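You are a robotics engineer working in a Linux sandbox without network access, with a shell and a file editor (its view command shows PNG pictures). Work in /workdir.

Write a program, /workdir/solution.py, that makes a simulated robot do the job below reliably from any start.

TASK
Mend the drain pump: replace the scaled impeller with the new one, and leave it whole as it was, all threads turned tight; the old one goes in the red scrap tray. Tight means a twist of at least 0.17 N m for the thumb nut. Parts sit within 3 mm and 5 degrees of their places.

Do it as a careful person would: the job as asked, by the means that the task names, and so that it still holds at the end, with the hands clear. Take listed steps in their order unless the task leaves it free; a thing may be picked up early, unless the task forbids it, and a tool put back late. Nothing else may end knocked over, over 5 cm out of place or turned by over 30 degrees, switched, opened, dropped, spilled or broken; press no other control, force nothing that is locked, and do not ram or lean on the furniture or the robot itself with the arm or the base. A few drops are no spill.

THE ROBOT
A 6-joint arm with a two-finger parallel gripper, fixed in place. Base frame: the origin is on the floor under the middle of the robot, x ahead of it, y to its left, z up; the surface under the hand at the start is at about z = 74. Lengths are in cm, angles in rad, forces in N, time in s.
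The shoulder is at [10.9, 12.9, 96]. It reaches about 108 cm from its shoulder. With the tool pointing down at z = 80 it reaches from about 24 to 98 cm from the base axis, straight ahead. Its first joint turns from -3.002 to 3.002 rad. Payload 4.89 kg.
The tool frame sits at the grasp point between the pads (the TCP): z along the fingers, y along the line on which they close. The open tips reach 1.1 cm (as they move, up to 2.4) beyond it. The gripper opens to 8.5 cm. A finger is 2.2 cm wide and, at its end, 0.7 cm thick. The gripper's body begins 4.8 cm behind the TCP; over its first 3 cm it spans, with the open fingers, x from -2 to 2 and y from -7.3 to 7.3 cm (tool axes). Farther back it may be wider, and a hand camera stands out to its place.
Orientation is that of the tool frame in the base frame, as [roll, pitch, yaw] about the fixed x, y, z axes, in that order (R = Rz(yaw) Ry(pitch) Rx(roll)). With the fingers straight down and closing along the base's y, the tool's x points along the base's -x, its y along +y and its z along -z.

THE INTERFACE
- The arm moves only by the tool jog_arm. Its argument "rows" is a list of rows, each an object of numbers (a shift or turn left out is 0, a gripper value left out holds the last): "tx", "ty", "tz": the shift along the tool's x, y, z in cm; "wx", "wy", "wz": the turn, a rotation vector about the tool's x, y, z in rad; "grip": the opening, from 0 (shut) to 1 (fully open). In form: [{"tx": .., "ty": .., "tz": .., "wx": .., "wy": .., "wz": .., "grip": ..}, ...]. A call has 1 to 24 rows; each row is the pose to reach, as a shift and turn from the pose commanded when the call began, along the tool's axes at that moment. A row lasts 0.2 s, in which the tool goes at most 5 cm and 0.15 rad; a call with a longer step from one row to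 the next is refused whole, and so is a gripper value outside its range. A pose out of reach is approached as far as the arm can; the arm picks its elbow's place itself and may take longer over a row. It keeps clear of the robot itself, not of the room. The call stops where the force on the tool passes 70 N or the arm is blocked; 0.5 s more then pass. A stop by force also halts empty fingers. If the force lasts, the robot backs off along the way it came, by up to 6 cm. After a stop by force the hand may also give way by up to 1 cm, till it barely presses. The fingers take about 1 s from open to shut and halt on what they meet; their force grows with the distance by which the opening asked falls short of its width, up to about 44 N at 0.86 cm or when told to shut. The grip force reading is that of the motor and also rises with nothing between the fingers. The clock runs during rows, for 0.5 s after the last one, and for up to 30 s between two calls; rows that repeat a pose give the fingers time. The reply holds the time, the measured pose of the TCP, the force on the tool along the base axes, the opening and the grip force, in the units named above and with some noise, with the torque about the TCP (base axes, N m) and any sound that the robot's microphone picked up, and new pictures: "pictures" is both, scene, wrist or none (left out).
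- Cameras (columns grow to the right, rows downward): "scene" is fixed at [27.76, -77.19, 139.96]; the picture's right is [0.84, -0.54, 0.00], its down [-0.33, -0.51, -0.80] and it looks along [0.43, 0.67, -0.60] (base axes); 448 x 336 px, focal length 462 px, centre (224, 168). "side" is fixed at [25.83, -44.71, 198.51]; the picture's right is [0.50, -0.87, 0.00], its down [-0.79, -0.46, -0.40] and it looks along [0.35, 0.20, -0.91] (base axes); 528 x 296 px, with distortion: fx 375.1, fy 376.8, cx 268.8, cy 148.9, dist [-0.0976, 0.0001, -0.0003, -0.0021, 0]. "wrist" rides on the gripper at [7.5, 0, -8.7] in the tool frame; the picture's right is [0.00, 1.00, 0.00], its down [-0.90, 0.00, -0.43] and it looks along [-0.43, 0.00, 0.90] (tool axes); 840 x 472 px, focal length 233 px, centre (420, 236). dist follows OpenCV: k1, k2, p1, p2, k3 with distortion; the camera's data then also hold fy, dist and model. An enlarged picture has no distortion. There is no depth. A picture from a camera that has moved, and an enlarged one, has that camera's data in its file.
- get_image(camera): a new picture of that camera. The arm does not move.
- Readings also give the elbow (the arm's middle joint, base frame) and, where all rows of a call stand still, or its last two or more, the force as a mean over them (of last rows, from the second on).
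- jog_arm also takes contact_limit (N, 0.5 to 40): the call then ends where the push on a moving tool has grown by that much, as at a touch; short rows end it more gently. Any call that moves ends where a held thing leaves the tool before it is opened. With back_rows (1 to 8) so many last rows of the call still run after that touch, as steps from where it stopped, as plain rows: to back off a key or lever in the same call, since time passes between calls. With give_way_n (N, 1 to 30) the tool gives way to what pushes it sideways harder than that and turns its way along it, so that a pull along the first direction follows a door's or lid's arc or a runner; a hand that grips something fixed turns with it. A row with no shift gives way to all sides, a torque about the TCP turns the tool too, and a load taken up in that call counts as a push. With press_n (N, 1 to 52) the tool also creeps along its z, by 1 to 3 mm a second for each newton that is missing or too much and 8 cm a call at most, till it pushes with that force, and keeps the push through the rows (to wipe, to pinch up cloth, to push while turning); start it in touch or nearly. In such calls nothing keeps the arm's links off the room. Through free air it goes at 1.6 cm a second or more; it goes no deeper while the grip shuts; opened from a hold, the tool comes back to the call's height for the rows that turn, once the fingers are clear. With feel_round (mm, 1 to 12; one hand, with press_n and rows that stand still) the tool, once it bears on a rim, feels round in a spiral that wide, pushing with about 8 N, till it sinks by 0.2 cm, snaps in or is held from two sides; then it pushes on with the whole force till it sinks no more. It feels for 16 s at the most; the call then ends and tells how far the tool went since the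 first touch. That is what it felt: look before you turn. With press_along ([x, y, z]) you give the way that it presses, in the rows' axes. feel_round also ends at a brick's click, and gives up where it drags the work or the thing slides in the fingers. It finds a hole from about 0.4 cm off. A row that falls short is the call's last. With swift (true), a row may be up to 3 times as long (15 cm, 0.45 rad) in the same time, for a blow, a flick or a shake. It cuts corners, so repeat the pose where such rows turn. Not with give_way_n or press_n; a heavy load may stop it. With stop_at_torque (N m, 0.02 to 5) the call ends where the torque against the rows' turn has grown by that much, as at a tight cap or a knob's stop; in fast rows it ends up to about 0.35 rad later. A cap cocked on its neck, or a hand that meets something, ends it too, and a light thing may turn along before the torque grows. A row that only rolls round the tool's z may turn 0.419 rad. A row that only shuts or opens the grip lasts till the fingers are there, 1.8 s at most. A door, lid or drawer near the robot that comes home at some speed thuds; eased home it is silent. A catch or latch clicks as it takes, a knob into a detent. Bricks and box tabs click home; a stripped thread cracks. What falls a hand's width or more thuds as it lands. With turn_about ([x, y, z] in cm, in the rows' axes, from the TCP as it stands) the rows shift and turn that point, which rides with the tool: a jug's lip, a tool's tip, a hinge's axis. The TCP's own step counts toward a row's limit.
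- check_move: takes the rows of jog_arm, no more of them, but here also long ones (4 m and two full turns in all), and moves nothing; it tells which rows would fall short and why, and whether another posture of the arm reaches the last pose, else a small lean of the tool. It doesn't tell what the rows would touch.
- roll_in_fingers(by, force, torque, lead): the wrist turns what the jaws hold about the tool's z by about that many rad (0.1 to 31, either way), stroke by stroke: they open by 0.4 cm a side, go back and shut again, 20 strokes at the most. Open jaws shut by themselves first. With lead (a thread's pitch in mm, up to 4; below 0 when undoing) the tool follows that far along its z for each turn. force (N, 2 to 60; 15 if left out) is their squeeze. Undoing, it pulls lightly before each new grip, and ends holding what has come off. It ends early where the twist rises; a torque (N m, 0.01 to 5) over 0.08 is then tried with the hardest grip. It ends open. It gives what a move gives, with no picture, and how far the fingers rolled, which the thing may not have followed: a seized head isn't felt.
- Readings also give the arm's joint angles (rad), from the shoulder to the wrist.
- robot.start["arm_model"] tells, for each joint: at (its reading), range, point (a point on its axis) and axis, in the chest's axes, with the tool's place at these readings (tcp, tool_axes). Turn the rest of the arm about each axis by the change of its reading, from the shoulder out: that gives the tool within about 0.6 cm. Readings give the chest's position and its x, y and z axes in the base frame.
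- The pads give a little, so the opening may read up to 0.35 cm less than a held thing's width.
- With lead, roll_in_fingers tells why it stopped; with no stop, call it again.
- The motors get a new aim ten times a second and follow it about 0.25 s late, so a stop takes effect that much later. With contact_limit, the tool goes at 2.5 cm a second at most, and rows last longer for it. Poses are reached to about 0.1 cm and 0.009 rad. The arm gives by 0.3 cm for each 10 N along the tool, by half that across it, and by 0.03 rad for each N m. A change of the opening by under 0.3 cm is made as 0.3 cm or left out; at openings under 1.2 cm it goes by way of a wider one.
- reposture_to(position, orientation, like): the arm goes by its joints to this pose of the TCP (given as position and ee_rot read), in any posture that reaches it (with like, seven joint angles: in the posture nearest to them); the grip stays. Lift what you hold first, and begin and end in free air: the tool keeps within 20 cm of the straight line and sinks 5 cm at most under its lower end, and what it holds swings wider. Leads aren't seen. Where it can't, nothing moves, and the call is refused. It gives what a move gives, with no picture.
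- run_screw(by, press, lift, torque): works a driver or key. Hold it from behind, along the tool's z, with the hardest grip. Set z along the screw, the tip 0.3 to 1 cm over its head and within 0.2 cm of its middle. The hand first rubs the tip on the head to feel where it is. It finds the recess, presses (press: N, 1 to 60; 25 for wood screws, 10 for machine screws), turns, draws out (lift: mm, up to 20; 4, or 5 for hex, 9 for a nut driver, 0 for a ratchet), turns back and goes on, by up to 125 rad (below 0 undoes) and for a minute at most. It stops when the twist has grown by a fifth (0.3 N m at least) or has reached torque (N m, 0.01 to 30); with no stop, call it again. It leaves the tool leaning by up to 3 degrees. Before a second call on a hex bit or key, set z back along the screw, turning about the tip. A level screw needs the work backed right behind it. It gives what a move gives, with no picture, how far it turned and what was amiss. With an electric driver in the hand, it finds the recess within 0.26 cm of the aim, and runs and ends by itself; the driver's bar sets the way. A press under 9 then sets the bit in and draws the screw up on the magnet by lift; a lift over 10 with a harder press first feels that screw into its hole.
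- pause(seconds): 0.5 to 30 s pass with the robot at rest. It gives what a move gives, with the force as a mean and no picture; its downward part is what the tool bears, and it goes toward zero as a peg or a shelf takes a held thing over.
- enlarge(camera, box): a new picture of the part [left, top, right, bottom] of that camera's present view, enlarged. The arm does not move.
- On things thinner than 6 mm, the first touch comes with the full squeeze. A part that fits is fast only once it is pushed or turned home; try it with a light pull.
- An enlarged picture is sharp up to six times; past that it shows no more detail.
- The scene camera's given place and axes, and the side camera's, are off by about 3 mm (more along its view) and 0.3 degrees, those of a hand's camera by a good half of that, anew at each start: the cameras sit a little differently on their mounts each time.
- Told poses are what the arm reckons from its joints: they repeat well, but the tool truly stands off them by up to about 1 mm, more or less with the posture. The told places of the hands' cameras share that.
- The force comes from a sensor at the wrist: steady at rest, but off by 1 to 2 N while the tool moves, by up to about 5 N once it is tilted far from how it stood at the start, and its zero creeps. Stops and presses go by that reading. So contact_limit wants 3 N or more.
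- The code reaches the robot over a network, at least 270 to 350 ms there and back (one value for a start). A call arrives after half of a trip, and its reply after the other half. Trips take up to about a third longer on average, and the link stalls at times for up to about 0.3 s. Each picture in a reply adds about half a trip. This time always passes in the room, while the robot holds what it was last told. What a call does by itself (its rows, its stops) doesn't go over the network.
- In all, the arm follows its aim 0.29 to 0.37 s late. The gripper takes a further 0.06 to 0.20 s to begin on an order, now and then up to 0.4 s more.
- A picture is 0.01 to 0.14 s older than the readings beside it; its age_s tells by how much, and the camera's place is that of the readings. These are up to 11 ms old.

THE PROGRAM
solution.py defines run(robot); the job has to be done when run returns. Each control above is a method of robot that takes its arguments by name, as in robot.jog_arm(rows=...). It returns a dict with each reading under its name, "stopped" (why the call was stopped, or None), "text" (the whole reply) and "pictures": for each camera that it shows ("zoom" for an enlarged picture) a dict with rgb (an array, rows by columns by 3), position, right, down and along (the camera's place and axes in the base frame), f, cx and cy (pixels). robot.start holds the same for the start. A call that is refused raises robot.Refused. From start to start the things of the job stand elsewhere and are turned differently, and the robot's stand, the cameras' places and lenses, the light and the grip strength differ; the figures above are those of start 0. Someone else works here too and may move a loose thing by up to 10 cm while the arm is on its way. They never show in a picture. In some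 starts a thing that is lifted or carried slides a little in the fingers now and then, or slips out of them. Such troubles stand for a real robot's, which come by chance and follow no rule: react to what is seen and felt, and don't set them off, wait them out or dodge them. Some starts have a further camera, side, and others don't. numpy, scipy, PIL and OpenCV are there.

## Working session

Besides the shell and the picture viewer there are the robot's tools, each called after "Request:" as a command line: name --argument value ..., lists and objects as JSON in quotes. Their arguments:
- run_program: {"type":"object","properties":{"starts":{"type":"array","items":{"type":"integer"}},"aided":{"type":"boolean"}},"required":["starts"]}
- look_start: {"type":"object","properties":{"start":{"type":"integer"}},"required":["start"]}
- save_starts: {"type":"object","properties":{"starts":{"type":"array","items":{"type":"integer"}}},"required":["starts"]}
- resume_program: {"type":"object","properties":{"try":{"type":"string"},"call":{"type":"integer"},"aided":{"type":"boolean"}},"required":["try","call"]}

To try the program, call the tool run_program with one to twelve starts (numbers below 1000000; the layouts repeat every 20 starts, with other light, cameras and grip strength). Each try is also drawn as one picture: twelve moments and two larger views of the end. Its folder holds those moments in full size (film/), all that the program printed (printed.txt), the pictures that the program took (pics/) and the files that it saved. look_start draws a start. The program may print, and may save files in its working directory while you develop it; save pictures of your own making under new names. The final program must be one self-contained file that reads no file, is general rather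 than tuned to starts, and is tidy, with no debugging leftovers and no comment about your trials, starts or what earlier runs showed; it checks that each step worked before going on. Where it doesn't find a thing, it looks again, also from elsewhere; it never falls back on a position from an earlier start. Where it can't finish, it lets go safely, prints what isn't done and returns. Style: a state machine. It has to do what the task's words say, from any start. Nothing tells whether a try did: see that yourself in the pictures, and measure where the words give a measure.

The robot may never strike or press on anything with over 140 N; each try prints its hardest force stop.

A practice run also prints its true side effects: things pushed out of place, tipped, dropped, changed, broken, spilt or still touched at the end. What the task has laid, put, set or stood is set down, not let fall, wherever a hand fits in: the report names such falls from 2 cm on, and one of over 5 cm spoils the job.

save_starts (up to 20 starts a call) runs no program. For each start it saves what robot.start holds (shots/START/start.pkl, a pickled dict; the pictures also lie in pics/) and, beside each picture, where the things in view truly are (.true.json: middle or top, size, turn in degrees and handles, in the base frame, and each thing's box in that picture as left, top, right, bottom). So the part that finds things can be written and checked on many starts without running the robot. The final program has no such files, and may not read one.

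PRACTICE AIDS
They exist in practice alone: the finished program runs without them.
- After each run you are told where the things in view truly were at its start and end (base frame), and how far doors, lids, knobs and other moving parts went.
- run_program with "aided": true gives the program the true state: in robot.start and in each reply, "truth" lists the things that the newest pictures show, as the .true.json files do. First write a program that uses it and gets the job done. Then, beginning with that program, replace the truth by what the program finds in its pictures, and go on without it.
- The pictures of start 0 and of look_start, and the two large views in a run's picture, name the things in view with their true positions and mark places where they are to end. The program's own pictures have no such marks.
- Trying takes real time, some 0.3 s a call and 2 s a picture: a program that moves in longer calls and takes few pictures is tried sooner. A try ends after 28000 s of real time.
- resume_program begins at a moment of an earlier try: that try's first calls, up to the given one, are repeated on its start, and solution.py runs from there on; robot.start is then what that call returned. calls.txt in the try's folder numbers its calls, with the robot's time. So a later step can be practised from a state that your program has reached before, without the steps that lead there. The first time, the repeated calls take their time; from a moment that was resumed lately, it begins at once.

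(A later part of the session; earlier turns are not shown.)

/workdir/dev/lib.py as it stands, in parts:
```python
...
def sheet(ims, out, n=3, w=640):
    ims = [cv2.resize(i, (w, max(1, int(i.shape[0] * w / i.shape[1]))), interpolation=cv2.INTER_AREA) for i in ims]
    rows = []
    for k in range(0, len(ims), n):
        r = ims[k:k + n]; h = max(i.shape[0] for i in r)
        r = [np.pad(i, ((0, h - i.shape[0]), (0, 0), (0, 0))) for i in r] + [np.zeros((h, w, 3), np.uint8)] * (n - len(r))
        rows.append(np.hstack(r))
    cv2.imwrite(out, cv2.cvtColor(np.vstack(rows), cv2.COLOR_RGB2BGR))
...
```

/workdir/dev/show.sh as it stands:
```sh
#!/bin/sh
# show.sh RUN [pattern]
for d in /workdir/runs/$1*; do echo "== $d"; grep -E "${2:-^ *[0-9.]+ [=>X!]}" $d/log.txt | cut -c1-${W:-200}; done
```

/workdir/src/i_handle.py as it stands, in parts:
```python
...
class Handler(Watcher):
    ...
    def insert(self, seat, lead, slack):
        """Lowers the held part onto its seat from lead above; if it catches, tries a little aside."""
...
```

Request:
run_program --starts '[1,2,3,4,5,6,8,9]' --aided true

```text
start 1: the program ran to its end; ended at 1349 s after 652 calls; force stops 0; side effects: none; picture: runs/022_start1/film.png
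truly, at the start (base frame, cm): new impeller middle [31.4, 42.0, 75.2], turned -160.0 degrees; pump housing middle [19.0, 51.1, 83.0], turned 0.0 degrees; thumb nut middle [13.8, 52.3, 82.8], turned 0.0 degrees; thumb nut middle [24.2, 52.3, 82.8], turned 0.0 degrees; scaled impeller middle [19.0, 52.3, 81.5], turned 0.0 degrees; scrap tray top [4.1, 50.9, 74.4], turned -99.0 degrees; red scrap tray middle [4.1, 50.9, 75.5], turned -99.0 degrees; drain pump leaflet middle [7.6, 71.7, 87.3], turned 4.0 degrees
truly, at the end (base frame, cm): new impeller middle [19.0, 52.3, 81.5], turned -180.0 degrees; pump housing middle [18.9, 51.1, 83.0], turned 0.0 degrees; thumb nut middle [13.8, 52.3, 82.8], turned 86.0 degrees; thumb nut middle [24.2, 52.3, 82.8], turned 98.0 degrees; scaled impeller middle [4.8, 50.6, 75.6], turned -1.0 degrees; scrap tray top [4.8, 50.7, 74.4], turned -98.0 degrees; drain pump leaflet middle [7.6, 71.7, 87.3], turned 4.0 degrees; red scrap tray middle [4.8, 50.7, 75.5], turned -98.0 degrees; rubber diaphragm middle [49.2, 50.9, 75.1], turned -180.0 degrees; rubber diaphragm middle [49.2, 55.5, 75.1], turned -180.0 degrees; rubber diaphragm middle [49.2, 46.3, 75.1], turned -180.0 degrees; flow limiter middle [49.2, 60.8, 75.6], turned -180.0 degrees; brass hose union middle [49.2, 66.0, 77.2], turned -180.0 degrees; grey seal tray middle [52.2, 55.8, 74.7], turned 0.0 degrees; steel plunger middle [55.8, 53.3, 76.1], turned -180.0 degrees; steel plunger middle [55.8, 48.3, 76.1], turned -180.0 degrees
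put the scaled impeller in the scrap tray: the scrap tray is not in sight
put the scaled impeller in the scrap tray: the scrap tray is not in sight
put the scaled impeller in the scrap tray: the move was stopped: test drop
put the scaled impeller in the scrap tray: the move was stopped: stopped in row 8: the force on the tool changed by as much as was asked; the commanded pose now lies on the row's line, as far along as the tool got
put the scaled impeller in the scrap tray: the move was stopped: stopped in row 8: the force on the tool changed by as much as was asked; the commanded pose now lies on the row's line, as far along as the tool got
fit the new impeller: the move was stopped: test drop
put the housing back: the move was stopped: test drop
screw on the right thumb nut: the move was stopped: test drop
The pump is mended.
real 1187

start 2: the program ran to its end; ended at 1070 s after 539 calls; force stops 0; side effects: none; picture: runs/022_start2/film.png
truly, at the start (base frame, cm): new impeller middle [32.5, 45.1, 75.2], turned -154.0 degrees; pump housing middle [19.0, 51.1, 83.0], turned 0.0 degrees; thumb nut middle [13.8, 52.3, 82.8], turned 0.0 degrees; thumb nut middle [24.2, 52.3, 82.8], turned 0.0 degrees; scaled impeller middle [19.0, 52.3, 81.5], turned 0.0 degrees; scrap tray top [2.0, 53.3, 74.4], turned 0.0 degrees; red scrap tray middle [2.0, 53.3, 75.5], turned 0.0 degrees; drain pump leaflet middle [5.6, 75.7, 87.3], turned -10.0 degrees
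truly, at the end (base frame, cm): new impeller middle [32.5, 45.1, 75.2], turned -154.0 degrees; pump housing middle [7.2, 30.6, 77.0], turned 0.0 degrees; thumb nut middle [10.0, 40.3, 76.2], turned 97.0 degrees; thumb nut middle [28.0, 40.2, 76.2], turned 111.0 degrees; scaled impeller middle [19.0, 52.3, 81.5], turned 0.0 degrees; scrap tray top [2.0, 53.3, 74.4], turned 0.0 degrees; red scrap tray middle [2.0, 53.3, 75.5], turned 0.0 degrees; drain pump leaflet middle [5.6, 75.7, 87.3], turned -10.0 degrees
lift off the housing: the move was stopped: test drop
lift off the housing: the move was stopped: stopped in row 14: the held thing left the tool; the commanded pose is now the measured one
lift off the housing: the housing is not where it was
lift off the housing: the housing is not where it was
lift off the housing: the housing does not meet the surface where it should
put the scaled impeller in the scrap tray: the scaled impeller is out of reach
put the scaled impeller in the scrap tray: the scaled impeller is out of reach
put the scaled impeller in the scrap tray: the scaled impeller is out of reach
put the scaled impeller in the scrap tray: the scaled impeller is out of reach
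put the scaled impeller in the scrap tray: the scaled impeller is out of reach
put the scaled impeller in the scrap tray: the scaled impeller is out of reach
put the scaled impeller in the scrap tray: the scaled impeller is out of reach
put the scaled impeller in the scrap tray: the scaled impeller is out of reach
Not done: put the scaled impeller in the scrap tray; fit the new impeller; put the housing back; screw on the right thumb nut; screw on the left thumb nut; tighten the left thumb nut; tighten the right thumb nut; check the work.
real 1120

start 3: the program ran to its end; ended at 868 s after 511 calls; force stops 0; side effects: none; picture: runs/022_start3/film.png
truly, at the start (base frame, cm): new impeller middle [53.5, -48.4, 75.2], turned 169.0 degrees; pump housing middle [56.1, -29.0, 83.0], turned -90.0 degrees; thumb nut middle [57.3, -23.8, 82.8], turned -90.0 degrees; thumb nut middle [57.3, -34.2, 82.8], turned -90.0 degrees; scaled impeller middle [57.3, -29.0, 81.5], turned -90.0 degrees; scrap tray top [55.9, -14.3, 74.4], turned 112.0 degrees; red scrap tray middle [55.9, -14.3, 75.5], turned 112.0 degrees; drain pump leaflet middle [78.0, -17.3, 87.3], turned -93.0 degrees
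truly, at the end (base frame, cm): new impeller middle [53.5, -48.4, 75.2], turned 169.0 degrees; pump housing middle [56.1, -29.0, 83.0], turned -90.0 degrees; thumb nut middle [37.8, -20.8, 76.2], turned 44.0 degrees; thumb nut middle [45.3, -38.0, 76.2], turned 32.0 degrees; scaled impeller middle [57.3, -29.0, 81.5], turned -90.0 degrees; scrap tray top [56.4, -13.6, 74.4], turned 112.0 degrees; red scrap tray middle [56.4, -13.6, 75.5], turned 112.0 degrees; rubber diaphragm middle [51.3, -59.2, 75.1], turned 90.0 degrees; drain pump leaflet middle [78.0, -17.3, 87.3], turned -93.0 degrees; rubber diaphragm middle [55.9, -59.2, 75.1], turned 90.0 degrees; rubber diaphragm middle [60.5, -59.2, 75.1], turned 90.0 degrees
take off the left thumb nut: the move was stopped: test drop
take off the left thumb nut: the move was stopped: stopped in row 7: the force on the tool changed by as much as was asked; the commanded pose now lies on the row's line, as far along as the tool got
take off the left thumb nut: the move was stopped: stopped in row 7: the force on the tool changed by as much as was asked; the commanded pose now lies on the row's line, as far along as the tool got
take off the left thumb nut: the thumb nut is not seen in the fingers
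take off the left thumb nut: there is no room to stand the thumb nut up
take off the left thumb nut: there is no room to stand the thumb nut up
take off the left thumb nut: the move was stopped: stopped in row 5: the held thing left the tool; the commanded pose is now the measured one
take off the left thumb nut: the thumb nut is not where it was
Not done: take off the left thumb nut; lift off the housing; put the scaled impeller in the scrap tray; fit the new impeller; put the housing back; screw on the right thumb nut; screw on the left thumb nut; tighten the left thumb nut; tighten the right thumb nut; check the work.
real 884

start 4: the program ran to its end; ended at 1446 s after 551 calls; force stops 0; side effects: none; picture: runs/022_start4/film.png
truly, at the start (base frame, cm): new impeller middle [56.9, -45.6, 75.2], turned -88.0 degrees; pump housing middle [56.1, -29.0, 83.0], turned -90.0 degrees; thumb nut middle [57.3, -23.8, 82.8], turned -90.0 degrees; thumb nut middle [57.3, -34.2, 82.8], turned -90.0 degrees; scaled impeller middle [57.3, -29.0, 81.5], turned -90.0 degrees; scrap tray top [58.3, -12.0, 74.4], turned -90.0 degrees
truly, at the end (base frame, cm): new impeller middle [56.9, -45.6, 75.2], turned -88.0 degrees; pump housing middle [50.5, -26.2, 78.8], turned -94.0 degrees; thumb nut middle [45.3, -19.9, 76.2], turned 22.0 degrees; thumb nut middle [45.3, -38.0, 76.2], turned 31.0 degrees; scaled impeller middle [57.3, -29.0, 81.5], turned -90.0 degrees; scrap tray top [58.3, -12.0, 74.4], turned -90.0 degrees; drain pump leaflet middle [81.9, -18.3, 87.3], turned -93.0 degrees; red scrap tray middle [58.3, -12.0, 75.5], turned -90.0 degrees; brass hose union middle [71.0, -59.2, 77.2], turned 90.0 degrees; flow limiter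 middle [65.8, -59.2, 75.6], turned 90.0 degrees; rubber diaphragm middle [60.5, -59.2, 75.1], turned 90.0 degrees; rubber diaphragm middle [55.9, -59.2, 75.1], turned 90.0 degrees; rubber diaphragm middle [51.3, -59.2, 75.1], turned 90.0 degrees; grey seal tray middle [60.8, -62.2, 74.7], turned -90.0 degrees; steel plunger middle [63.3, -65.8, 76.1], turned 90.0 degrees; mesh strainer middle [70.3, -65.8, 75.4], turned 90.0 degrees
lift off the housing: the move was stopped: test drop
lift off the housing: the housing is not where it was
lift off the housing: the move was stopped: stopped in row 8: the force on the tool changed by as much as was asked; the commanded pose now lies on the row's line, as far along as the tool got
lift off the housing: the move was stopped: stopped in row 8: the force on the tool changed by as much as was asked; the commanded pose now lies on the row's line, as far along as the tool got
lift off the housing: the move was stopped: stopped in row 6: the force on the tool changed by as much as was asked; the commanded pose now lies on the row's line, as far along as the tool got
lift off the housing: the move was stopped: stopped in row 6: the force on the tool changed by as much as was asked; the commanded pose now lies on the row's line, as far along as the tool got
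lift off the housing: the move was stopped: stopped in row 7: the force on the tool changed by as much as was asked; the commanded pose now lies on the row's line, as far along as the tool got
lift off the housing: the housing is not where it was
Not done: lift off the housing; put the scaled impeller in the scrap tray; fit the new impeller; put the housing back; screw on the right thumb nut; screw on the left thumb nut; tighten the left thumb nut; tighten the right thumb nut; check the work.
real 1596

start 5: the program ran to its end; ended at 1062 s after 509 calls; force stops 0; side effects: none; picture: runs/022_start5/film.png
truly, at the start (base frame, cm): new impeller middle [57.9, -49.0, 75.2], turned -163.0 degrees; pump housing middle [66.1, -39.0, 83.0], turned -90.0 degrees; thumb nut middle [67.3, -33.8, 82.8], turned -90.0 degrees; thumb nut middle [67.3, -44.2, 82.8], turned -90.0 degrees; scrap tray top [62.6, -25.2, 74.4], turned 177.0 degrees; red scrap tray middle [62.6, -25.2, 75.5], turned 177.0 degrees
truly, at the end (base frame, cm): new impeller middle [67.3, -39.0, 81.5], turned 179.0 degrees; pump housing middle [66.2, -39.0, 83.0], turned -90.0 degrees; thumb nut middle [67.3, -33.8, 82.8], turned 2.0 degrees; thumb nut middle [67.3, -44.2, 82.8], turned 14.0 degrees; scaled impeller middle [62.7, -25.4, 75.6], turned -90.0 degrees; scrap tray top [62.6, -25.2, 74.4], turned 177.0 degrees; red scrap tray middle [62.6, -25.2, 75.5], turned 177.0 degrees; drain pump leaflet middle [90.9, -30.5, 87.3], turned -76.0 degrees; rubber diaphragm middle [65.9, -69.2, 75.1], turned 90.0 degrees; rubber diaphragm middle [70.5, -69.2, 75.1], turned 90.0 degrees; rubber diaphragm middle [61.3, -69.2, 75.1], turned 90.0 degrees; flow limiter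 middle [75.8, -69.2, 75.6], turned 90.0 degrees; brass hose union middle [81.0, -69.2, 77.2], turned 90.0 degrees; grey seal tray middle [70.8, -72.2, 74.7], turned -90.0 degrees; steel plunger middle [68.3, -75.8, 76.1], turned 90.0 degrees; steel plunger middle [63.3, -75.8, 76.1], turned 90.0 degrees
lift off the housing: the move was stopped: test drop
put the scaled impeller in the scrap tray: the move was stopped: test drop
The pump is mended.
real 860

start 6: the program ran to its end; ended at 1192 s after 584 calls; force stops 0; side effects: none; picture: runs/022_start6/film.png
truly, at the start (base frame, cm): new impeller middle [39.0, -27.9, 75.2], turned 159.0 degrees; pump housing middle [56.1, -19.0, 83.0], turned -90.0 degrees; thumb nut middle [57.3, -13.8, 82.8], turned -90.0 degrees; thumb nut middle [57.3, -24.2, 82.8], turned -90.0 degrees; scaled impeller middle [57.3, -19.0, 81.5], turned -90.0 degrees; scrap tray top [53.5, -5.9, 74.4], turned 9.0 degrees; red scrap tray middle [53.5, -5.9, 75.5], turned 9.0 degrees; drain pump leaflet middle [84.2, -19.8, 87.3], turned -84.0 degrees
truly, at the end (base frame, cm): new impeller middle [57.3, -19.0, 81.5], turned 180.0 degrees; pump housing middle [56.1, -19.0, 83.0], turned -90.0 degrees; thumb nut middle [57.3, -13.8, 82.8], turned -9.0 degrees; thumb nut middle [57.3, -24.2, 82.8], turned 75.0 degrees; scaled impeller middle [53.7, -6.2, 75.6], turned -89.0 degrees; scrap tray top [53.5, -5.9, 74.4], turned 9.0 degrees; red scrap tray middle [53.5, -5.9, 75.5], turned 9.0 degrees; drain pump leaflet middle [84.2, -19.8, 87.3], turned -84.0 degrees; rubber diaphragm middle [55.9, -49.2, 75.1], turned 90.0 degrees; rubber diaphragm middle [60.5, -49.2, 75.1], turned 90.0 degrees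; rubber diaphragm middle [51.3, -49.2, 75.1], turned 90.0 degrees; flow limiter middle [65.8, -49.2, 75.6], turned 90.0 degrees; brass hose union middle [71.0, -49.2, 77.2], turned 90.0 degrees; grey seal tray middle [60.8, -52.2, 74.7], turned -90.0 degrees; steel plunger middle [58.3, -55.8, 76.1], turned 90.0 degrees; steel plunger middle [53.3, -55.8, 76.1], turned 90.0 degrees
lift off the housing: the move was stopped: test drop
fit the new impeller: the move was stopped: test drop
put the housing back: the move was stopped: test drop
The pump is mended.
real 1022

start 8: the program ran to its end; ended at 1317 s after 487 calls; force stops 0; side effects: none; picture: runs/022_start8/film.png
truly, at the start (base frame, cm): new impeller middle [45.1, -26.6, 75.2], turned -140.0 degrees; pump housing middle [56.1, -29.0, 83.0], turned -90.0 degrees; thumb nut middle [57.3, -23.8, 82.8], turned -90.0 degrees; thumb nut middle [57.3, -34.2, 82.8], turned -90.0 degrees; scaled impeller middle [57.3, -29.0, 81.5], turned -90.0 degrees; scrap tray top [55.4, -15.6, 74.4], turned 5.0 degrees; red scrap tray middle [55.4, -15.6, 75.5], turned 5.0 degrees; rubber diaphragm middle [51.3, -59.2, 75.1], turned 90.0 degrees; drain pump leaflet middle [77.7, -24.9, 87.3], turned -102.0 degrees; rubber diaphragm middle [55.9, -59.2, 75.1], turned 90.0 degrees
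truly, at the end (base frame, cm): new impeller middle [45.1, -26.6, 75.2], turned -140.0 degrees; pump housing middle [36.0, -29.2, 77.0], turned -103.0 degrees; thumb nut middle [45.2, -20.0, 76.2], turned 25.0 degrees; thumb nut middle [45.3, -38.0, 76.2], turned 31.0 degrees; scaled impeller middle [57.3, -29.0, 81.5], turned -90.0 degrees; scrap tray top [55.4, -15.6, 74.4], turned 5.0 degrees; drain pump leaflet middle [79.3, -25.6, 87.3], turned -98.0 degrees; red scrap tray middle [55.4, -15.6, 75.5], turned 5.0 degrees; brass hose union middle [71.0, -59.2, 77.2], turned 90.0 degrees; flow limiter middle [65.8, -59.2, 75.6], turned 90.0 degrees; rubber diaphragm middle [60.5, -59.2, 75.1], turned 90.0 degrees; rubber diaphragm middle [55.9, -59.2, 75.1], turned 90.0 degrees
lift off the housing: the move was stopped: test drop
lift off the housing: the housing is not where it was
lift off the housing: the move was stopped: stopped in row 7: the force on the tool changed by as much as was asked; the commanded pose now lies on the row's line, as far along as the tool got
lift off the housing: the housing is not where it was
lift off the housing: the housing is not where it was
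lift off the housing: the housing is not where it was
lift off the housing: the housing is not where it was
lift off the housing: the housing is not where it was
Not done: lift off the housing; put the scaled impeller in the scrap tray; fit the new impeller; put the housing back; screw on the right thumb nut; screw on the left thumb nut; tighten the left thumb nut; tighten the right thumb nut; check the work.
real 1463

start 9: the program ran to its end; ended at 1499 s after 755 calls; force stops 0; side effects: none; picture: runs/022_start9/film.png
truly, at the start (base frame, cm): new impeller middle [56.0, 26.8, 75.2], turned -157.0 degrees; pump housing middle [56.1, 41.0, 83.0], turned -90.0 degrees; thumb nut middle [57.3, 46.2, 82.8], turned -90.0 degrees; thumb nut middle [57.3, 35.8, 82.8], turned -90.0 degrees; scaled impeller middle [57.3, 41.0, 81.5], turned -90.0 degrees; scrap tray top [54.9, 55.6, 74.4], turned -127.0 degrees
truly, at the end (base frame, cm): new impeller middle [57.3, 41.0, 81.5], turned -1.0 degrees; pump housing middle [56.1, 41.0, 83.0], turned -90.0 degrees; thumb nut middle [57.3, 46.2, 82.8], turned -176.0 degrees; thumb nut middle [57.3, 35.8, 82.8], turned 28.0 degrees; scaled impeller middle [54.8, 55.4, 75.6], turned -90.0 degrees; scrap tray top [54.9, 55.6, 74.4], turned -127.0 degrees; red scrap tray middle [54.9, 55.6, 75.5], turned -127.0 degrees; drain pump leaflet middle [84.1, 46.6, 87.3], turned -96.0 degrees; rubber diaphragm middle [55.9, 10.8, 75.1], turned 90.0 degrees; rubber diaphragm middle [60.5, 10.8, 75.1], turned 90.0 degrees; rubber diaphragm middle [51.3, 10.8, 75.1], turned 90.0 degrees; flow limiter middle [65.8, 10.8, 75.6], turned 90.0 degrees; brass hose union middle [71.0, 10.8, 77.2], turned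 90.0 degrees; grey seal tray middle [60.8, 7.8, 74.7], turned -90.0 degrees; steel plunger middle [58.3, 4.2, 76.1], turned 90.0 degrees; steel plunger middle [53.3, 4.2, 76.1], turned 90.0 degrees
take off the right thumb nut: the move was stopped: test drop
fit the new impeller: the move was stopped: test drop
screw on the left thumb nut: the move was stopped: stopped in row 8: the held thing left the tool; the commanded pose is now the measured one
screw on the left thumb nut: the thumb nut is not where it was
The pump is mended.
real 1190
```

```bash
cd /workdir && for s in 2 3; do W=175 dev/show.sh 022_start$s '[X!] |find_pose|best_grip|righting|recognise|look_in_hand|lower' | awk '/TEST DROP/{f=1} f||/==/' | sed 's/the force on the tool changed.*//; s/thumb nut/nut/g' | head -48; done
```

```text
== /workdir/runs/022_start2
 334.1 ! TEST DROP housing at [-6.2 -0.2 14.5]
 334.1 X remove_housing: the move was stopped: test drop q=0.74 s=[0.62, 0.61, 0.5]
 365.1 = find_pose #166 housing clue=[-11.6  -0.6   0.9] q=0.66 at=[-14.3  -2.5   3. ] err=[-0.01  0.01  0.02] dyaw=-0.1 tilt=123.9/124 29s
 365.1 = best_grip #168 housing rank=1.1 w=3.0 open=4.4 clear=True lean=49 slope=0.10 land=12
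 388.8 = recognise #171 housing q=0.67 at=[-14.3  -2.5   3. ] err=[-0.03 -0.02  0.02] dyaw=0.1 tilt=123.9/124
 401.5 = righting_pose #180 at=[-21.    8.5   3.9] tilt=12 lean=63
 406.9 ! #182 jog_ 24  p=[19.23, 35.89, 84.42] q6=-0.574 F=[0.0, 0.1, -0.6] Tz=-0.03 o=0.0 stopped in row 14: the held thing left the tool; the commanded pose is now the measu
 406.9 X remove_housing: the move was stopped: stopped in row 14: the held thing left the tool; the commanded pose is now the measured one q=0.67 s=[0.66, 0.63, 0.54]
 436.6 = find_pose #197 housing clue=[-14.3  -2.5   3. ] q=0.67 at=[-15.3  -0.    3. ] err=[-0.03  0.13  0.01] dyaw=-0.3 tilt=123.6/124 34s
 436.6 = best_grip #200 housing rank=1.1 w=3.0 open=4.4 clear=True lean=42 slope=0.10 land=19
 461.8 = recognise #202 housing q=0.68 at=[-15.3  -0.    3. ] err=[-0.01  0.11  0.01] dyaw=-0.7 tilt=123.6/124
 478.1 = righting_pose #214 at=[-23.5   9.7   4.4] tilt=19 lean=63
 488.8 = look_in_hand #219 housing q=0.67 slid=[ 0.01  0.02 -0.16] [-1.1 -1.9 -1.8] err=[-0.09 -0.01 -0.11] dyaw=-2.0 tilt=21.4/21
 497.2 = lower #224 [-23.5   8.7   1.5] -0.03
 506.4 ! #228 jog_ 24  p=[13.62, 36.15, 99.94] q6=-1.428 F=[-2.1, -0.6, 0.0] Tz=-0.15 o=8.51 out of reach, approached as far as the arm can: row 13 (row 13: the arm would meet
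 508.1 ! #230 jog_ 8  p=[13.61, 36.14, 99.93] q6=-1.429 F=[-1.7, -0.4, -0.2] Tz=-0.12 o=8.51 out of reach, approached as far as the arm can: row 1 (row 1: the arm would meet t
 509.8 ! #232 jog_ 13  p=[13.64, 36.25, 99.94] q6=-1.433 F=[-1.6, -0.7, -0.1] Tz=-0.13 o=8.51 out of reach, approached as far as the arm can: row 1 (row 1: the arm would meet 
 513.1 ! #234 jog_ 18  p=[13.65, 36.26, 99.94] q6=-1.433 F=[-1.7, -0.7, 0.0] Tz=-0.15 o=8.51 out of reach, approached as far as the arm can: row 1 (row 1: the arm would meet t
 514.8 ! #236 jog_ 8  p=[13.65, 36.26, 99.94] q6=-1.433 F=[-1.9, -0.6, -0.1] Tz=-0.15 o=8.51 out of reach, approached as far as the arm can: row 1 (row 1: the arm would meet t
 516.5 ! #238 jog_ 13  p=[13.77, 36.21, 99.85] q6=-1.443 F=[-1.9, -0.6, 0.0] Tz=-0.15 o=8.51 out of reach, approached as far as the arm can: row 1 (row 1: the arm would meet t
 516.5 = find_pose #239 housing clue=[-23.5   9.7   4.4] q=0.31 at=[-22.2  12.5   1.5] err=[-3.73  2.36 -1.78] dyaw=76.4 tilt=101.3/0 56s
 544.5 ! #240 jog_ 18  p=[13.77, 36.21, 99.86] q6=-1.442 F=[-2.1, -0.3, -0.1] Tz=-0.16 o=8.51 out of reach, approached as far as the arm can: row 1 (row 1: the arm would meet 
 546.1 ! #242 jog_ 8  p=[13.77, 36.21, 99.86] q6=-1.442 F=[-2.0, -0.3, 0.4] Tz=-0.15 o=8.51 out of reach, approached as far as the arm can: row 1 (row 1: the arm would meet th
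 547.9 ! #244 jog_ 12  p=[13.77, 36.21, 99.86] q6=-1.442 F=[-2.4, -0.4, 0.0] Tz=-0.19 o=8.51 out of reach, approached as far as the arm can: row 1 (row 1: the arm would meet t
 547.9 = find_pose #245 housing clue=[-20.6  10.8   1.5] q=0.34 at=[-17.   14.8   2.7] err=[-6.06  7.36 -0.5 ] dyaw=115.4 tilt=117.3/0 33s
 566.1 ! #246 jog_ 18  p=[13.77, 36.21, 99.86] q6=-1.442 F=[-2.1, -0.4, 0.0] Tz=-0.15 o=8.51 out of reach, approached as far as the arm can: row 1 (row 1: the arm would meet t
 567.8 ! #248 jog_ 8  p=[13.77, 36.21, 99.86] q6=-1.442 F=[-2.1, -0.2, 0.0] Tz=-0.13 o=8.51 out of reach, approached as far as the arm can: row 1 (row 1: the arm would meet th
 569.5 ! #250 jog_ 12  p=[13.77, 36.21, 99.86] q6=-1.442 F=[-2.2, -0.5, 0.0] Tz=-0.17 o=8.51 out of reach, approached as far as the arm can: row 1 (row 1: the arm would meet t
 569.5 = find_pose #251 housing clue=[-15.2   3.    0.9] q=0.41 at=[-11.4   3.2   4.2] err=[ 6.64 13.69  0.36] dyaw=50.9 tilt=135.0/0 23s
 585.6 ! #252 jog_ 18  p=[13.77, 36.21, 99.86] q6=-1.442 F=[-2.4, -0.5, 0.0] Tz=-0.18 o=8.51 out of reach, approached as far as the arm can: row 1 (row 1: the arm would meet t
 587.3 ! #254 jog_ 8  p=[13.77, 36.21, 99.86] q6=-1.442 F=[-2.2, -0.5, -0.2] Tz=-0.17 o=8.51 out of reach, approached as far as the arm can: row 1 (row 1: the arm would meet t
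 589.2 ! #256 jog_ 12  p=[15.03, 36.38, 98.48] q6=-1.553 F=[-2.3, -0.8, -0.2] Tz=-0.14 o=8.51 out of reach, approached as far as the arm can: row 2 (row 2: the arm would meet 
 589.2 = find_pose #257 housing clue=[-14.   -0.6   0.9] q=0.48 at=[-10.3   3.2   1.8] err=[ 7.89 14.17 -1.42] dyaw=-15.9 tilt=127.7/0 20s
 604.4 ! #258 jog_ 18  p=[15.03, 36.39, 98.49] q6=-1.553 F=[-2.2, -1.0, -0.2] Tz=-0.15 o=8.51 out of reach, approached as far as the arm can: row 1 (row 1: the arm would meet 
 606.1 ! #260 jog_ 8  p=[15.03, 36.39, 98.49] q6=-1.553 F=[-2.3, -0.7, -0.4] Tz=-0.15 o=8.51 out of reach, approached as far as the arm can: row 1 (row 1: the arm would meet t
 609.8 = find_pose #263 housing clue=[-12.2  -9.6   0.9] q=0.33 at=[-11.6  -6.6   2.6] err=[15.53 13.04 -1.05] dyaw=83.4 tilt=124.7/0 26s
 638.7 = find_pose #270 housing clue=[-2.6  0.   6.3] q=0.60 at=[-0.  0.  3.] err=[9.900e+00 2.301e+01 1.000e-02] dyaw=-132.8 tilt=178.7/0 37s
 638.7 = best_grip #280 housing rank=1.3 w=1.96 open=3.4 clear=True lean=1 slope=0.02 land=False
 673.1 X recognise: the housing is not where it was q=0.37 s=[0.7, 0.66, 0.59]
 703.4 = find_pose #297 housing clue=[-0.2  0.6  6.3] q=0.55 at=[-0.1  0.   3. ] err=[9.900e+00 2.296e+01 2.000e-02] dyaw=-132.9 tilt=177.8/0 20s
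 703.4 = best_grip #310 housing rank=1.3 w=1.96 open=3.4 clear=True lean=2 slope=0.01 land=False
 733.9 X recognise: the housing is not where it was q=0.0 s=[0.65, 0.62, 0.56]
 763.8 = find_pose #327 housing clue=[-0.1  0.   3. ] q=0.44 at=[-0.7  0.5  2.7] err=[ 9.35 24.72 -0.59] dyaw=48.4 tilt=160.3/0 25s
 784.4 ! #328 jog_ 20  p=[9.0, 32.92, 90.18] q6=0.358 F=[-0.2, 0.2, -1.1] Tz=-0.02 o=8.51 out of reach, approached as far as the arm can: row 17 (row 17: the arm would meet th
 786.1 ! #330 jog_ 7  p=[9.01, 32.93, 90.17] q6=0.356 F=[-0.1, 0.1, -1.1] Tz=-0.02 o=8.51 out of reach, approached as far as the arm can: row 1 (row 1: the arm would meet the 
 787.8 ! #332 jog_ 17  p=[9.01, 32.93, 90.17] q6=0.356 F=[-0.1, 0.0, -1.3] Tz=-0.03 o=8.51 out of reach, approached as far as the arm can: row 1 (row 1: the arm would meet the
 787.8 = find_pose #333 housing clue=[-23.3   9.2   3. ] q=0.79 at=[-23.4   9.1   3. ] err=[-0.1   0.06  0.  ] dyaw=0.2 tilt=0.2/0 26s
== /workdir/runs/022_start3
 280.5 ! TEST DROP nut at [-6.3  7.3  8.7]
 280.5 X remove_nut: the move was stopped: test drop q=0.91 s=[0.6, 0.57, 0.52]
 313.6 = find_pose #135 nut clue=[-3.2  6.   1.5] q=0.62 at=[-2.3  6.1  2.2] err=[-0.02 -0.09 -0.09] dyaw=0.0 tilt=80.7/80 10s
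 313.6 = best_grip #149 nut rank=1.1 w=1.5 open=2.2 clear=False lean=17 slope=0.00 land=85
 349.0 = recognise #151 nut q=0.63 at=[-2.3  6.1  2.2] err=[-0.03 -0.09 -0.09] dyaw=0.0 tilt=80.7/80
 354.2 ! #154 jog_ 7 {'contact_limit': 8} p=[52.67, -22.4, 78.63] q6=-0.569 F=[0.0, -0.5, 0.8] Tz=0.0 o=2.21 stopped in row 7: 
 354.2 X remove_nut: the move was stopped: stopped in row 7: 
 386.6 = find_pose #169 nut clue=[-3.2  9.   2.7] q=0.29 at=[-5.   7.3  2.4] err=[-2.75  1.05  0.09] dyaw=0.0 tilt=6.5/80 22s
 411.9 = find_pose #175 nut clue=[-2.3  6.1  2.2] q=0.60 at=[-2.3  6.1  2.2] err=[-0.03 -0.1  -0.05] dyaw=0.0 tilt=80.9/80 24s
 411.9 = best_grip #196 nut rank=1.1 w=1.5 open=2.9 clear=True lean=32 slope=0.00 land=86
 442.8 = recognise #198 nut q=0.68 at=[-2.3  6.1  2.2] err=[-0.06 -0.09 -0.05] dyaw=0.0 tilt=80.9/80
 450.6 ! #203 jog_ 7 {'contact_limit': 8} p=[52.21, -22.32, 78.17] q6=-0.609 F=[-0.2, -0.8, -0.3] Tz=0.06 o=2.88 stopped in row 7: 
 450.6 X remove_nut: the move was stopped: stopped in row 7: 
 482.5 = find_pose #218 nut clue=[-3.8  9.6  1.5] q=0.29 at=[-2.2 10.7  0.7] err=[ 0.04  4.46 -1.58] dyaw=0.0 tilt=3.2/80 22s
 505.3 = find_pose #224 nut clue=[-2.3  6.1  2.2] q=0.62 at=[-2.3  6.1  2.3] err=[-0.02 -0.11 -0.05] dyaw=0.0 tilt=80.8/80 24s
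 505.3 = best_grip #247 nut rank=1.1 w=1.5 open=2.9 clear=True lean=9 slope=0.00 land=77
 541.8 = recognise #249 nut q=0.63 at=[-2.3  6.2  2.3] err=[-0.01 -0.07 -0.05] dyaw=0.0 tilt=80.8/80
 557.5 = best_grip #264 nut rank=1.0 w=2.48 open=3.9 clear=True lean=29 slope=0.00 land=0
 557.5 = righting_pose #264 at=[-18.   -0.    1.1] tilt=81 lean=9
 566.9 X look_in_hand: the nut is not seen in the fingers q=0.43 s=[0.46, 0.46, 0.43]
 605.1 = find_pose #287 nut clue=[-16.1   0.2   2.9] q=0.77 at=[-15.7   0.2   2.1] err=[-0.03 -0.06 -0.08] dyaw=0.0 tilt=179.7/180 18s
 605.1 = best_grip #288 nut rank=1.0 w=2.48 open=3.9 clear=True lean=0 slope=-0.00 land=False
 621.7 = recognise #290 nut q=0.77 at=[-15.7   0.2   2.1] err=[-0.03 -0.07 -0.08] dyaw=0.0 tilt=179.7/180
 634.1 = best_grip #300 nut rank=1.0 w=2.48 open=3.9 clear=True lean=0 slope=-0.00 land=False
 634.1 = best_grip #302 nut rank=1.0 w=2.48 open=3.9 clear=True lean=0 slope=0.00 land=False
 634.1 = best_grip #304 nut rank=1.0 w=2.48 open=3.9 clear=True lean=0 slope=-0.01 land=False
 634.1 = best_grip #306 nut rank=1.0 w=2.48 open=3.9 clear=True lean=0 slope=0.00 land=False
 634.1 = best_grip #308 nut rank=1.0 w=2.48 open=3.9 clear=True lean=0 slope=-0.00 land=False
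 634.1 = best_grip #311 nut rank=1.0 w=2.48 open=3.9 clear=True lean=0 slope=0.00 land=False
 634.1 = best_grip #313 nut rank=1.0 w=2.48 open=3.9 clear=True lean=0 slope=-0.00 land=False
 634.1 = best_grip #315 nut rank=1.0 w=2.48 open=3.9 clear=True lean=0 slope=0.00 land=False
 634.1 = best_grip #317 nut rank=1.0 w=2.48 open=3.9 clear=True lean=0 slope=-0.01 land=False
 634.1 = best_grip #319 nut rank=1.0 w=2.48 open=3.9 clear=True lean=0 slope=0.00 land=False
 634.1 = best_grip #321 nut rank=1.0 w=2.48 open=3.9 clear=True lean=0 slope=-0.00 land=False
 634.1 = best_grip #323 nut rank=1.0 w=2.48 open=3.9 clear=True lean=0 slope=0.00 land=False
 634.1 = best_grip #325 nut rank=1.0 w=2.48 open=3.9 clear=True lean=0 slope=0.00 land=False
 634.1 = best_grip #327 nut rank=1.0 w=2.48 open=3.9 clear=True lean=0 slope=-0.00 land=False
 634.1 = best_grip #329 nut rank=1.0 w=2.48 open=3.9 clear=True lean=0 slope=0.00 land=False
 634.1 = best_grip #331 nut rank=1.0 w=2.48 open=3.9 clear=True lean=0 slope=-0.01 land=False
 634.1 = best_grip #333 nut rank=1.0 w=2.48 open=3.9 clear=True lean=0 slope=0.00 land=False
 634.1 = best_grip #335 nut rank=1.0 w=2.48 open=3.9 clear=True lean=0 slope=-0.00 land=False
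 634.1 = best_grip #338 nut rank=1.0 w=2.48 open=3.9 clear=True lean=0 slope=0.00 land=False
 634.1 = best_grip #340 nut rank=1.0 w=2.48 open=3.9 clear=True lean=0 slope=-0.00 land=False
 634.1 = best_grip #342 nut rank=1.0 w=2.48 open=3.9 clear=True lean=0 slope=0.00 land=False
 634.1 = best_grip #344 nut rank=1.0 w=2.48 open=3.9 clear=True lean=0 slope=-0.01 land=False
 634.1 = best_grip #346 nut rank=1.0 w=2.48 open=3.9 clear=True lean=0 slope=0.00 land=False
 634.1 = best_grip #348 nut rank=1.0 w=2.48 open=3.9 clear=True lean=0 slope=-0.00 land=False
```

```bash
cd /workdir && for s in 4 8; do W=165 dev/show.sh 022_start$s '[X!] |find_pose|best_grip|righting|recognise|look_in_hand|lower' | awk '/TEST DROP/{f=1} f||/==/' | sed 's/the force on the tool changed.*//; s/thumb nut/nut/g; s/out of reach, appr.*//' | grep -v '^ *[0-9.]* X remove' | head -36; done; python3 - <<'EOF'
import sys; sys.path.insert(0,'/workdir/dev')
from lib import *
sheet([cv2.cvtColor(cv2.imread(f'/workdir/runs/022_start{s}/film.png'),cv2.COLOR_BGR2RGB) for s in (4,)],'/tmp/a.png',n=1,w=1400)
EOF
```

```text
== /workdir/runs/022_start4
 323.4 ! TEST DROP housing at [-7.1 -0.  14.4]
 354.3 = find_pose #163 housing clue=[-6.8  1.8  0.9] q=0.31 at=[-3.7  2.4  4.5] err=[ 2.42 -0.7  -1.26] dyaw=-178.3 tilt=118.8/64 34s
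 382.1 = find_pose #170 housing clue=[-3.2 -2.4  5.1] q=0.51 at=[0. 0. 3.] err=[ 7.98 -2.67 -1.82] dyaw=4.2 tilt=179.0/64 36s
 382.1 = best_grip #185 housing rank=1.3 w=1.96 open=2.7 clear=False lean=41 slope=-0.49 land=76
 443.4 X recognise: the housing is not where it was q=0.43 s=[0.62, 0.61, 0.53]
 474.6 = find_pose #202 housing clue=[0. 0. 3.] q=0.40 at=[-1.1  0.2  2.9] err=[ 6.8  -2.34 -2.4 ] dyaw=7.5 tilt=152.3/64 33s
 507.2 = find_pose #211 housing clue=[0.2 1.6 3. ] q=0.53 at=[ 0. -0.  3.] err=[ 8.   -2.71 -1.81] dyaw=3.9 tilt=179.3/64 31s
 507.2 = best_grip #229 housing rank=1.3 w=1.96 open=2.7 clear=False lean=1 slope=-0.00 land=False
 565.0 = recognise #231 housing q=0.57 at=[ 0. -0.  3.] err=[ 8.   -2.72 -1.81] dyaw=3.8 tilt=179.3/64
 569.1 ! #233 jog_ 8 {'contact_limit': 8} p=[62.18, -28.93, 81.08] q6=-0.682 F=[0.5, 0.6, 1.3] Tz=0.02 o=2.68 stopped in row 8: 
 598.7 = find_pose #248 housing clue=[ 0. -0.  3.] q=0.53 at=[-0. -0.  3.] err=[ 7.97 -2.71 -1.79] dyaw=3.9 tilt=179.5/64 31s
 598.7 = best_grip #260 housing rank=1.3 w=1.96 open=2.7 clear=False lean=15 slope=0.00 land=102
 652.9 = recognise #262 housing q=0.59 at=[-0.  0.  3.] err=[ 7.97 -2.7  -1.79] dyaw=3.8 tilt=179.5/64
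 660.6 ! #267 jog_ 8 {'contact_limit': 8} p=[62.79, -28.91, 80.92] q6=-0.602 F=[0.1, 0.5, 1.4] Tz=0.02 o=2.64 stopped in row 8: 
 690.3 = find_pose #282 housing clue=[-0.  0.  3.] q=0.41 at=[1.3 0.4 2.5] err=[ 7.01 -2.26 -2.83] dyaw=-176.5 tilt=152.0/64 22s
 722.4 = find_pose #291 housing clue=[0.3 1.8 3. ] q=0.49 at=[-0.  0.  3.] err=[ 5.57 -2.7  -1.83] dyaw=-176.1 tilt=179.4/64 28s
 751.0 = find_pose #297 housing clue=[0.2 1.7 3. ] q=0.54 at=[-0. -0.  3.] err=[ 7.97 -2.72 -1.79] dyaw=3.9 tilt=179.3/64 21s
 751.0 = best_grip #323 housing rank=1.3 w=1.96 open=2.7 clear=False lean=36 slope=0.50 land=80
 808.3 = recognise #325 housing q=0.57 at=[ 0. -0.  3.] err=[ 8.02 -2.73 -1.79] dyaw=3.9 tilt=179.3/64
 812.2 ! #327 jog_ 7 {'contact_limit': 8} p=[63.53, -30.53, 81.29] q6=-0.869 F=[-0.1, 0.9, 0.8] Tz=-0.01 o=2.64 stopped in row 6: 
 842.5 = find_pose #342 housing clue=[ 0. -0.  3.] q=0.41 at=[1.3 0.3 2.5] err=[ 7.05 -2.28 -2.86] dyaw=-176.8 tilt=151.8/64 14s
 874.0 = find_pose #351 housing clue=[0.2 1.7 3. ] q=0.44 at=[1.5 0.6 2.4] err=[ 7.21 -1.99 -2.92] dyaw=-176.6 tilt=148.4/64 19s
 902.4 = find_pose #357 housing clue=[0.4 1.7 3. ] q=0.42 at=[1.4 0.4 2.6] err=[ 7.07 -2.24 -2.78] dyaw=-176.9 tilt=151.1/64 16s
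 938.5 = find_pose #368 housing clue=[ 2.1 -2.9  3. ] q=0.55 at=[0. 0. 3.] err=[ 7.98 -2.68 -1.78] dyaw=4.1 tilt=179.2/64 16s
 938.5 = best_grip #391 housing rank=1.3 w=1.96 open=2.7 clear=False lean=36 slope=-0.49 land=80
 998.2 = recognise #393 housing q=0.53 at=[0.  0.1 3. ] err=[ 7.99 -2.64 -1.78] dyaw=3.9 tilt=179.2/64
1005.2 ! #398 jog_ 7 {'contact_limit': 8} p=[63.44, -27.34, 81.33] q6=-0.269 F=[-0.3, 0.7, 2.1] Tz=0.15 o=2.68 stopped in row 6: 
1035.3 = find_pose #413 housing clue=[0.  0.1 3. ] q=0.45 at=[0.2 0.  2.9] err=[ 5.74 -2.66 -2.01] dyaw=-176.2 tilt=176.1/64 16s
1068.0 = find_pose #422 housing clue=[0.2 1.7 3. ] q=0.45 at=[1.4 0.6 2.4] err=[ 7.13 -1.99 -2.93] dyaw=-176.6 tilt=149.4/64 16s
1096.2 = find_pose #428 housing clue=[0.2 1.7 3. ] q=0.46 at=[1.4 0.5 2.4] err=[ 7.15 -2.05 -2.94] dyaw=-176.6 tilt=149.1/64 15s
1134.1 = find_pose #441 housing clue=[17.2 -7.   3. ] q=0.38 at=[16.6 -5.2  3. ] err=[23.69 -7.32 -2.79] dyaw=-169.6 tilt=74.2/64 17s
1166.6 = find_pose #450 housing clue=[-0.5 -1.4  3. ] q=0.53 at=[-0.  0.  3.] err=[ 7.96 -2.71 -1.79] dyaw=4.0 tilt=179.6/64 15s
1166.6 = best_grip #471 housing rank=1.3 w=1.96 open=2.7 clear=False lean=15 slope=0.01 land=139
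1223.8 = recognise #473 housing q=0.52 at=[-0.  0.  3.] err=[ 7.94 -2.69 -1.79] dyaw=4.2 tilt=179.6/64
1231.2 ! #478 jog_ 7 {'contact_limit': 8} p=[61.41, -28.96, 81.25] q6=-0.754 F=[-0.7, 1.0, 2.3] Tz=-0.02 o=2.64 stopped in row 7: 
== /workdir/runs/022_start8
 345.2 ! TEST DROP housing at [-9.7 -2.2 11.4]
 376.1 = find_pose #170 housing clue=[-0.2 -0.6  6.3] q=0.60 at=[-0. -0.  3.] err=[22.38  0.2  -0.03] dyaw=13.2 tilt=179.0/180 44s
 376.1 = best_grip #185 housing rank=1.3 w=1.96 open=2.7 clear=False lean=41 slope=-0.49 land=76
 439.8 X recognise: the housing is not where it was q=0.37 s=[0.59, 0.59, 0.49]
 472.1 = find_pose #202 housing clue=[-0. -0.  3.] q=0.39 at=[1.1 0.5 2.4] err=[21.23  0.82 -0.99] dyaw=-166.7 tilt=154.0/180 37s
 506.1 = find_pose #211 housing clue=[0.5 1.3 3. ] q=0.42 at=[ 1.3 -0.2  2.7] err=[21.51 -0.06 -0.87] dyaw=-165.5 tilt=148.2/180 33s
 543.3 = find_pose #222 housing clue=[ 13.4 -10.    3. ] q=0.34 at=[12.3 -6.8  5.6] err=[33.54 -5.87  1.6 ] dyaw=-179.2 tilt=93.8/180 24s
 577.9 = find_pose #231 housing clue=[ 10.1 -12.1   3. ] q=0.30 at=[11.  -8.6  6.3] err=[32.58 -7.41  2.77] dyaw=-166.5 tilt=81.7/180 28s
 612.5 = find_pose #240 housing clue=[-0.6 -1.3  3. ] q=0.58 at=[-0. -0.  3.] err=[22.39  0.19  0.  ] dyaw=12.8 tilt=179.9/180 32s
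 612.5 = best_grip #251 housing rank=1.3 w=1.96 open=2.7 clear=False lean=0 slope=0.00 land=False
 667.9 = recognise #253 housing q=0.61 at=[0. 0. 3.] err=[22.44  0.21  0.  ] dyaw=12.8 tilt=179.9/180
 673.5 ! #256 jog_ 7 {'contact_limit': 8} p=[62.12, -28.93, 81.11] q6=-0.688 F=[0.2, 0.6, 1.2] Tz=0.03 o=2.63 stopped in row 7: 
 703.7 = find_pose #271 housing clue=[0. 0. 3.] q=0.46 at=[-0.   0.3  2.8] err=[22.38  0.5  -0.22] dyaw=13.1 tilt=173.0/180 25s
 736.4 = find_pose #280 housing clue=[-0.   1.8  3. ] q=0.58 at=[ 0. -0.  3.] err=[22.42  0.19 -0.  ] dyaw=12.9 tilt=179.9/180 28s
 736.4 = best_grip #296 housing rank=1.3 w=1.96 open=2.7 clear=False lean=41 slope=-0.50 land=76
 793.2 X recognise: the housing is not where it was q=0.37 s=[0.59, 0.59, 0.51]
 825.4 = find_pose #313 housing clue=[ 0. -0.  3.] q=0.44 at=[1.3 0.4 2.5] err=[21.42  0.67 -1.03] dyaw=-167.4 tilt=152.2/180 14s
 858.5 = find_pose #322 housing clue=[0.2 1.5 3. ] q=0.40 at=[1.4 0.6 2.4] err=[21.62  1.01 -1.2 ] dyaw=-170.2 tilt=143.3/180 15s
 893.9 = find_pose #333 housing clue=[13.6 -9.9  3. ] q=0.32 at=[11.  -9.7  2. ] err=[32.49 -8.9  -1.93] dyaw=-173.8 tilt=81.9/180 19s
 926.8 = find_pose #342 housing clue=[ 10.  -12.1   3. ] q=0.34 at=[11.2 -8.6  6.2] err=[32.67 -7.65  2.29] dyaw=-169.9 tilt=79.7/180 17s
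 959.5 = find_pose #351 housing clue=[-0.6 -1.3  3. ] q=0.58 at=[-0. -0.  3.] err=[22.39  0.17  0.  ] dyaw=12.9 tilt=179.9/180 17s
 959.5 = best_grip #370 housing rank=1.3 w=1.96 open=2.7 clear=False lean=41 slope=-0.50 land=76
1019.4 X recognise: the housing is not where it was q=0.39 s=[0.59, 0.57, 0.5]
1051.6 = find_pose #387 housing clue=[-0. -0.  3.] q=0.58 at=[0. 0. 3.] err=[22.41  0.2  -0.  ] dyaw=12.8 tilt=179.9/180 17s
1051.6 = best_grip #405 housing rank=1.3 w=1.96 open=2.7 clear=False lean=41 slope=-0.50 land=76
1110.1 X recognise: the housing is not where it was q=0.38 s=[0.57, 0.56, 0.47]
1142.6 = find_pose #422 housing clue=[0. 0. 3.] q=0.42 at=[ 1.5 -0.3  2.5] err=[21.65 -0.26 -1.07] dyaw=-166.4 tilt=148.5/180 15s
1175.6 = find_pose #431 housing clue=[-0.3  1.3  3. ] q=0.59 at=[-0. -0.  3.] err=[ 2.239e+01  1.800e-01 -1.000e-02] dyaw=12.7 tilt=179.9/180 15s
1175.6 = best_grip #451 housing rank=1.3 w=1.96 open=2.7 clear=False lean=41 slope=0.50 land=76
1233.9 X recognise: the housing is not where it was q=0.39 s=[0.59, 0.57, 0.48]
1240.3 ! #456 jog_ 4  p=[67.78, -34.03, 96.71] q6=-0.836 F=[-2.7, 1.4, -0.5] Tz=-0.06 o=3.85 
1242.1 ! #458 jog_ 1  p=[67.57, -33.91, 97.67] q6=-0.838 F=[-3.3, 1.5, -1.0] Tz=-0.09 o=3.85 
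1243.8 ! #460 jog_ 1  p=[67.48, -33.8, 98.21] q6=-0.838 F=[-3.1, 1.3, -1.3] Tz=-0.1 o=3.85 
1257.2 = find_pose #467 housing clue=[-0. -0.  3.] q=0.57 at=[-0. -0.  3.] err=[22.38  0.17 -0.  ] dyaw=12.7 tilt=179.6/180 13s
1257.2 = best_grip #482 housing rank=1.3 w=1.96 open=2.7 clear=False lean=42 slope=-0.50 land=76
```

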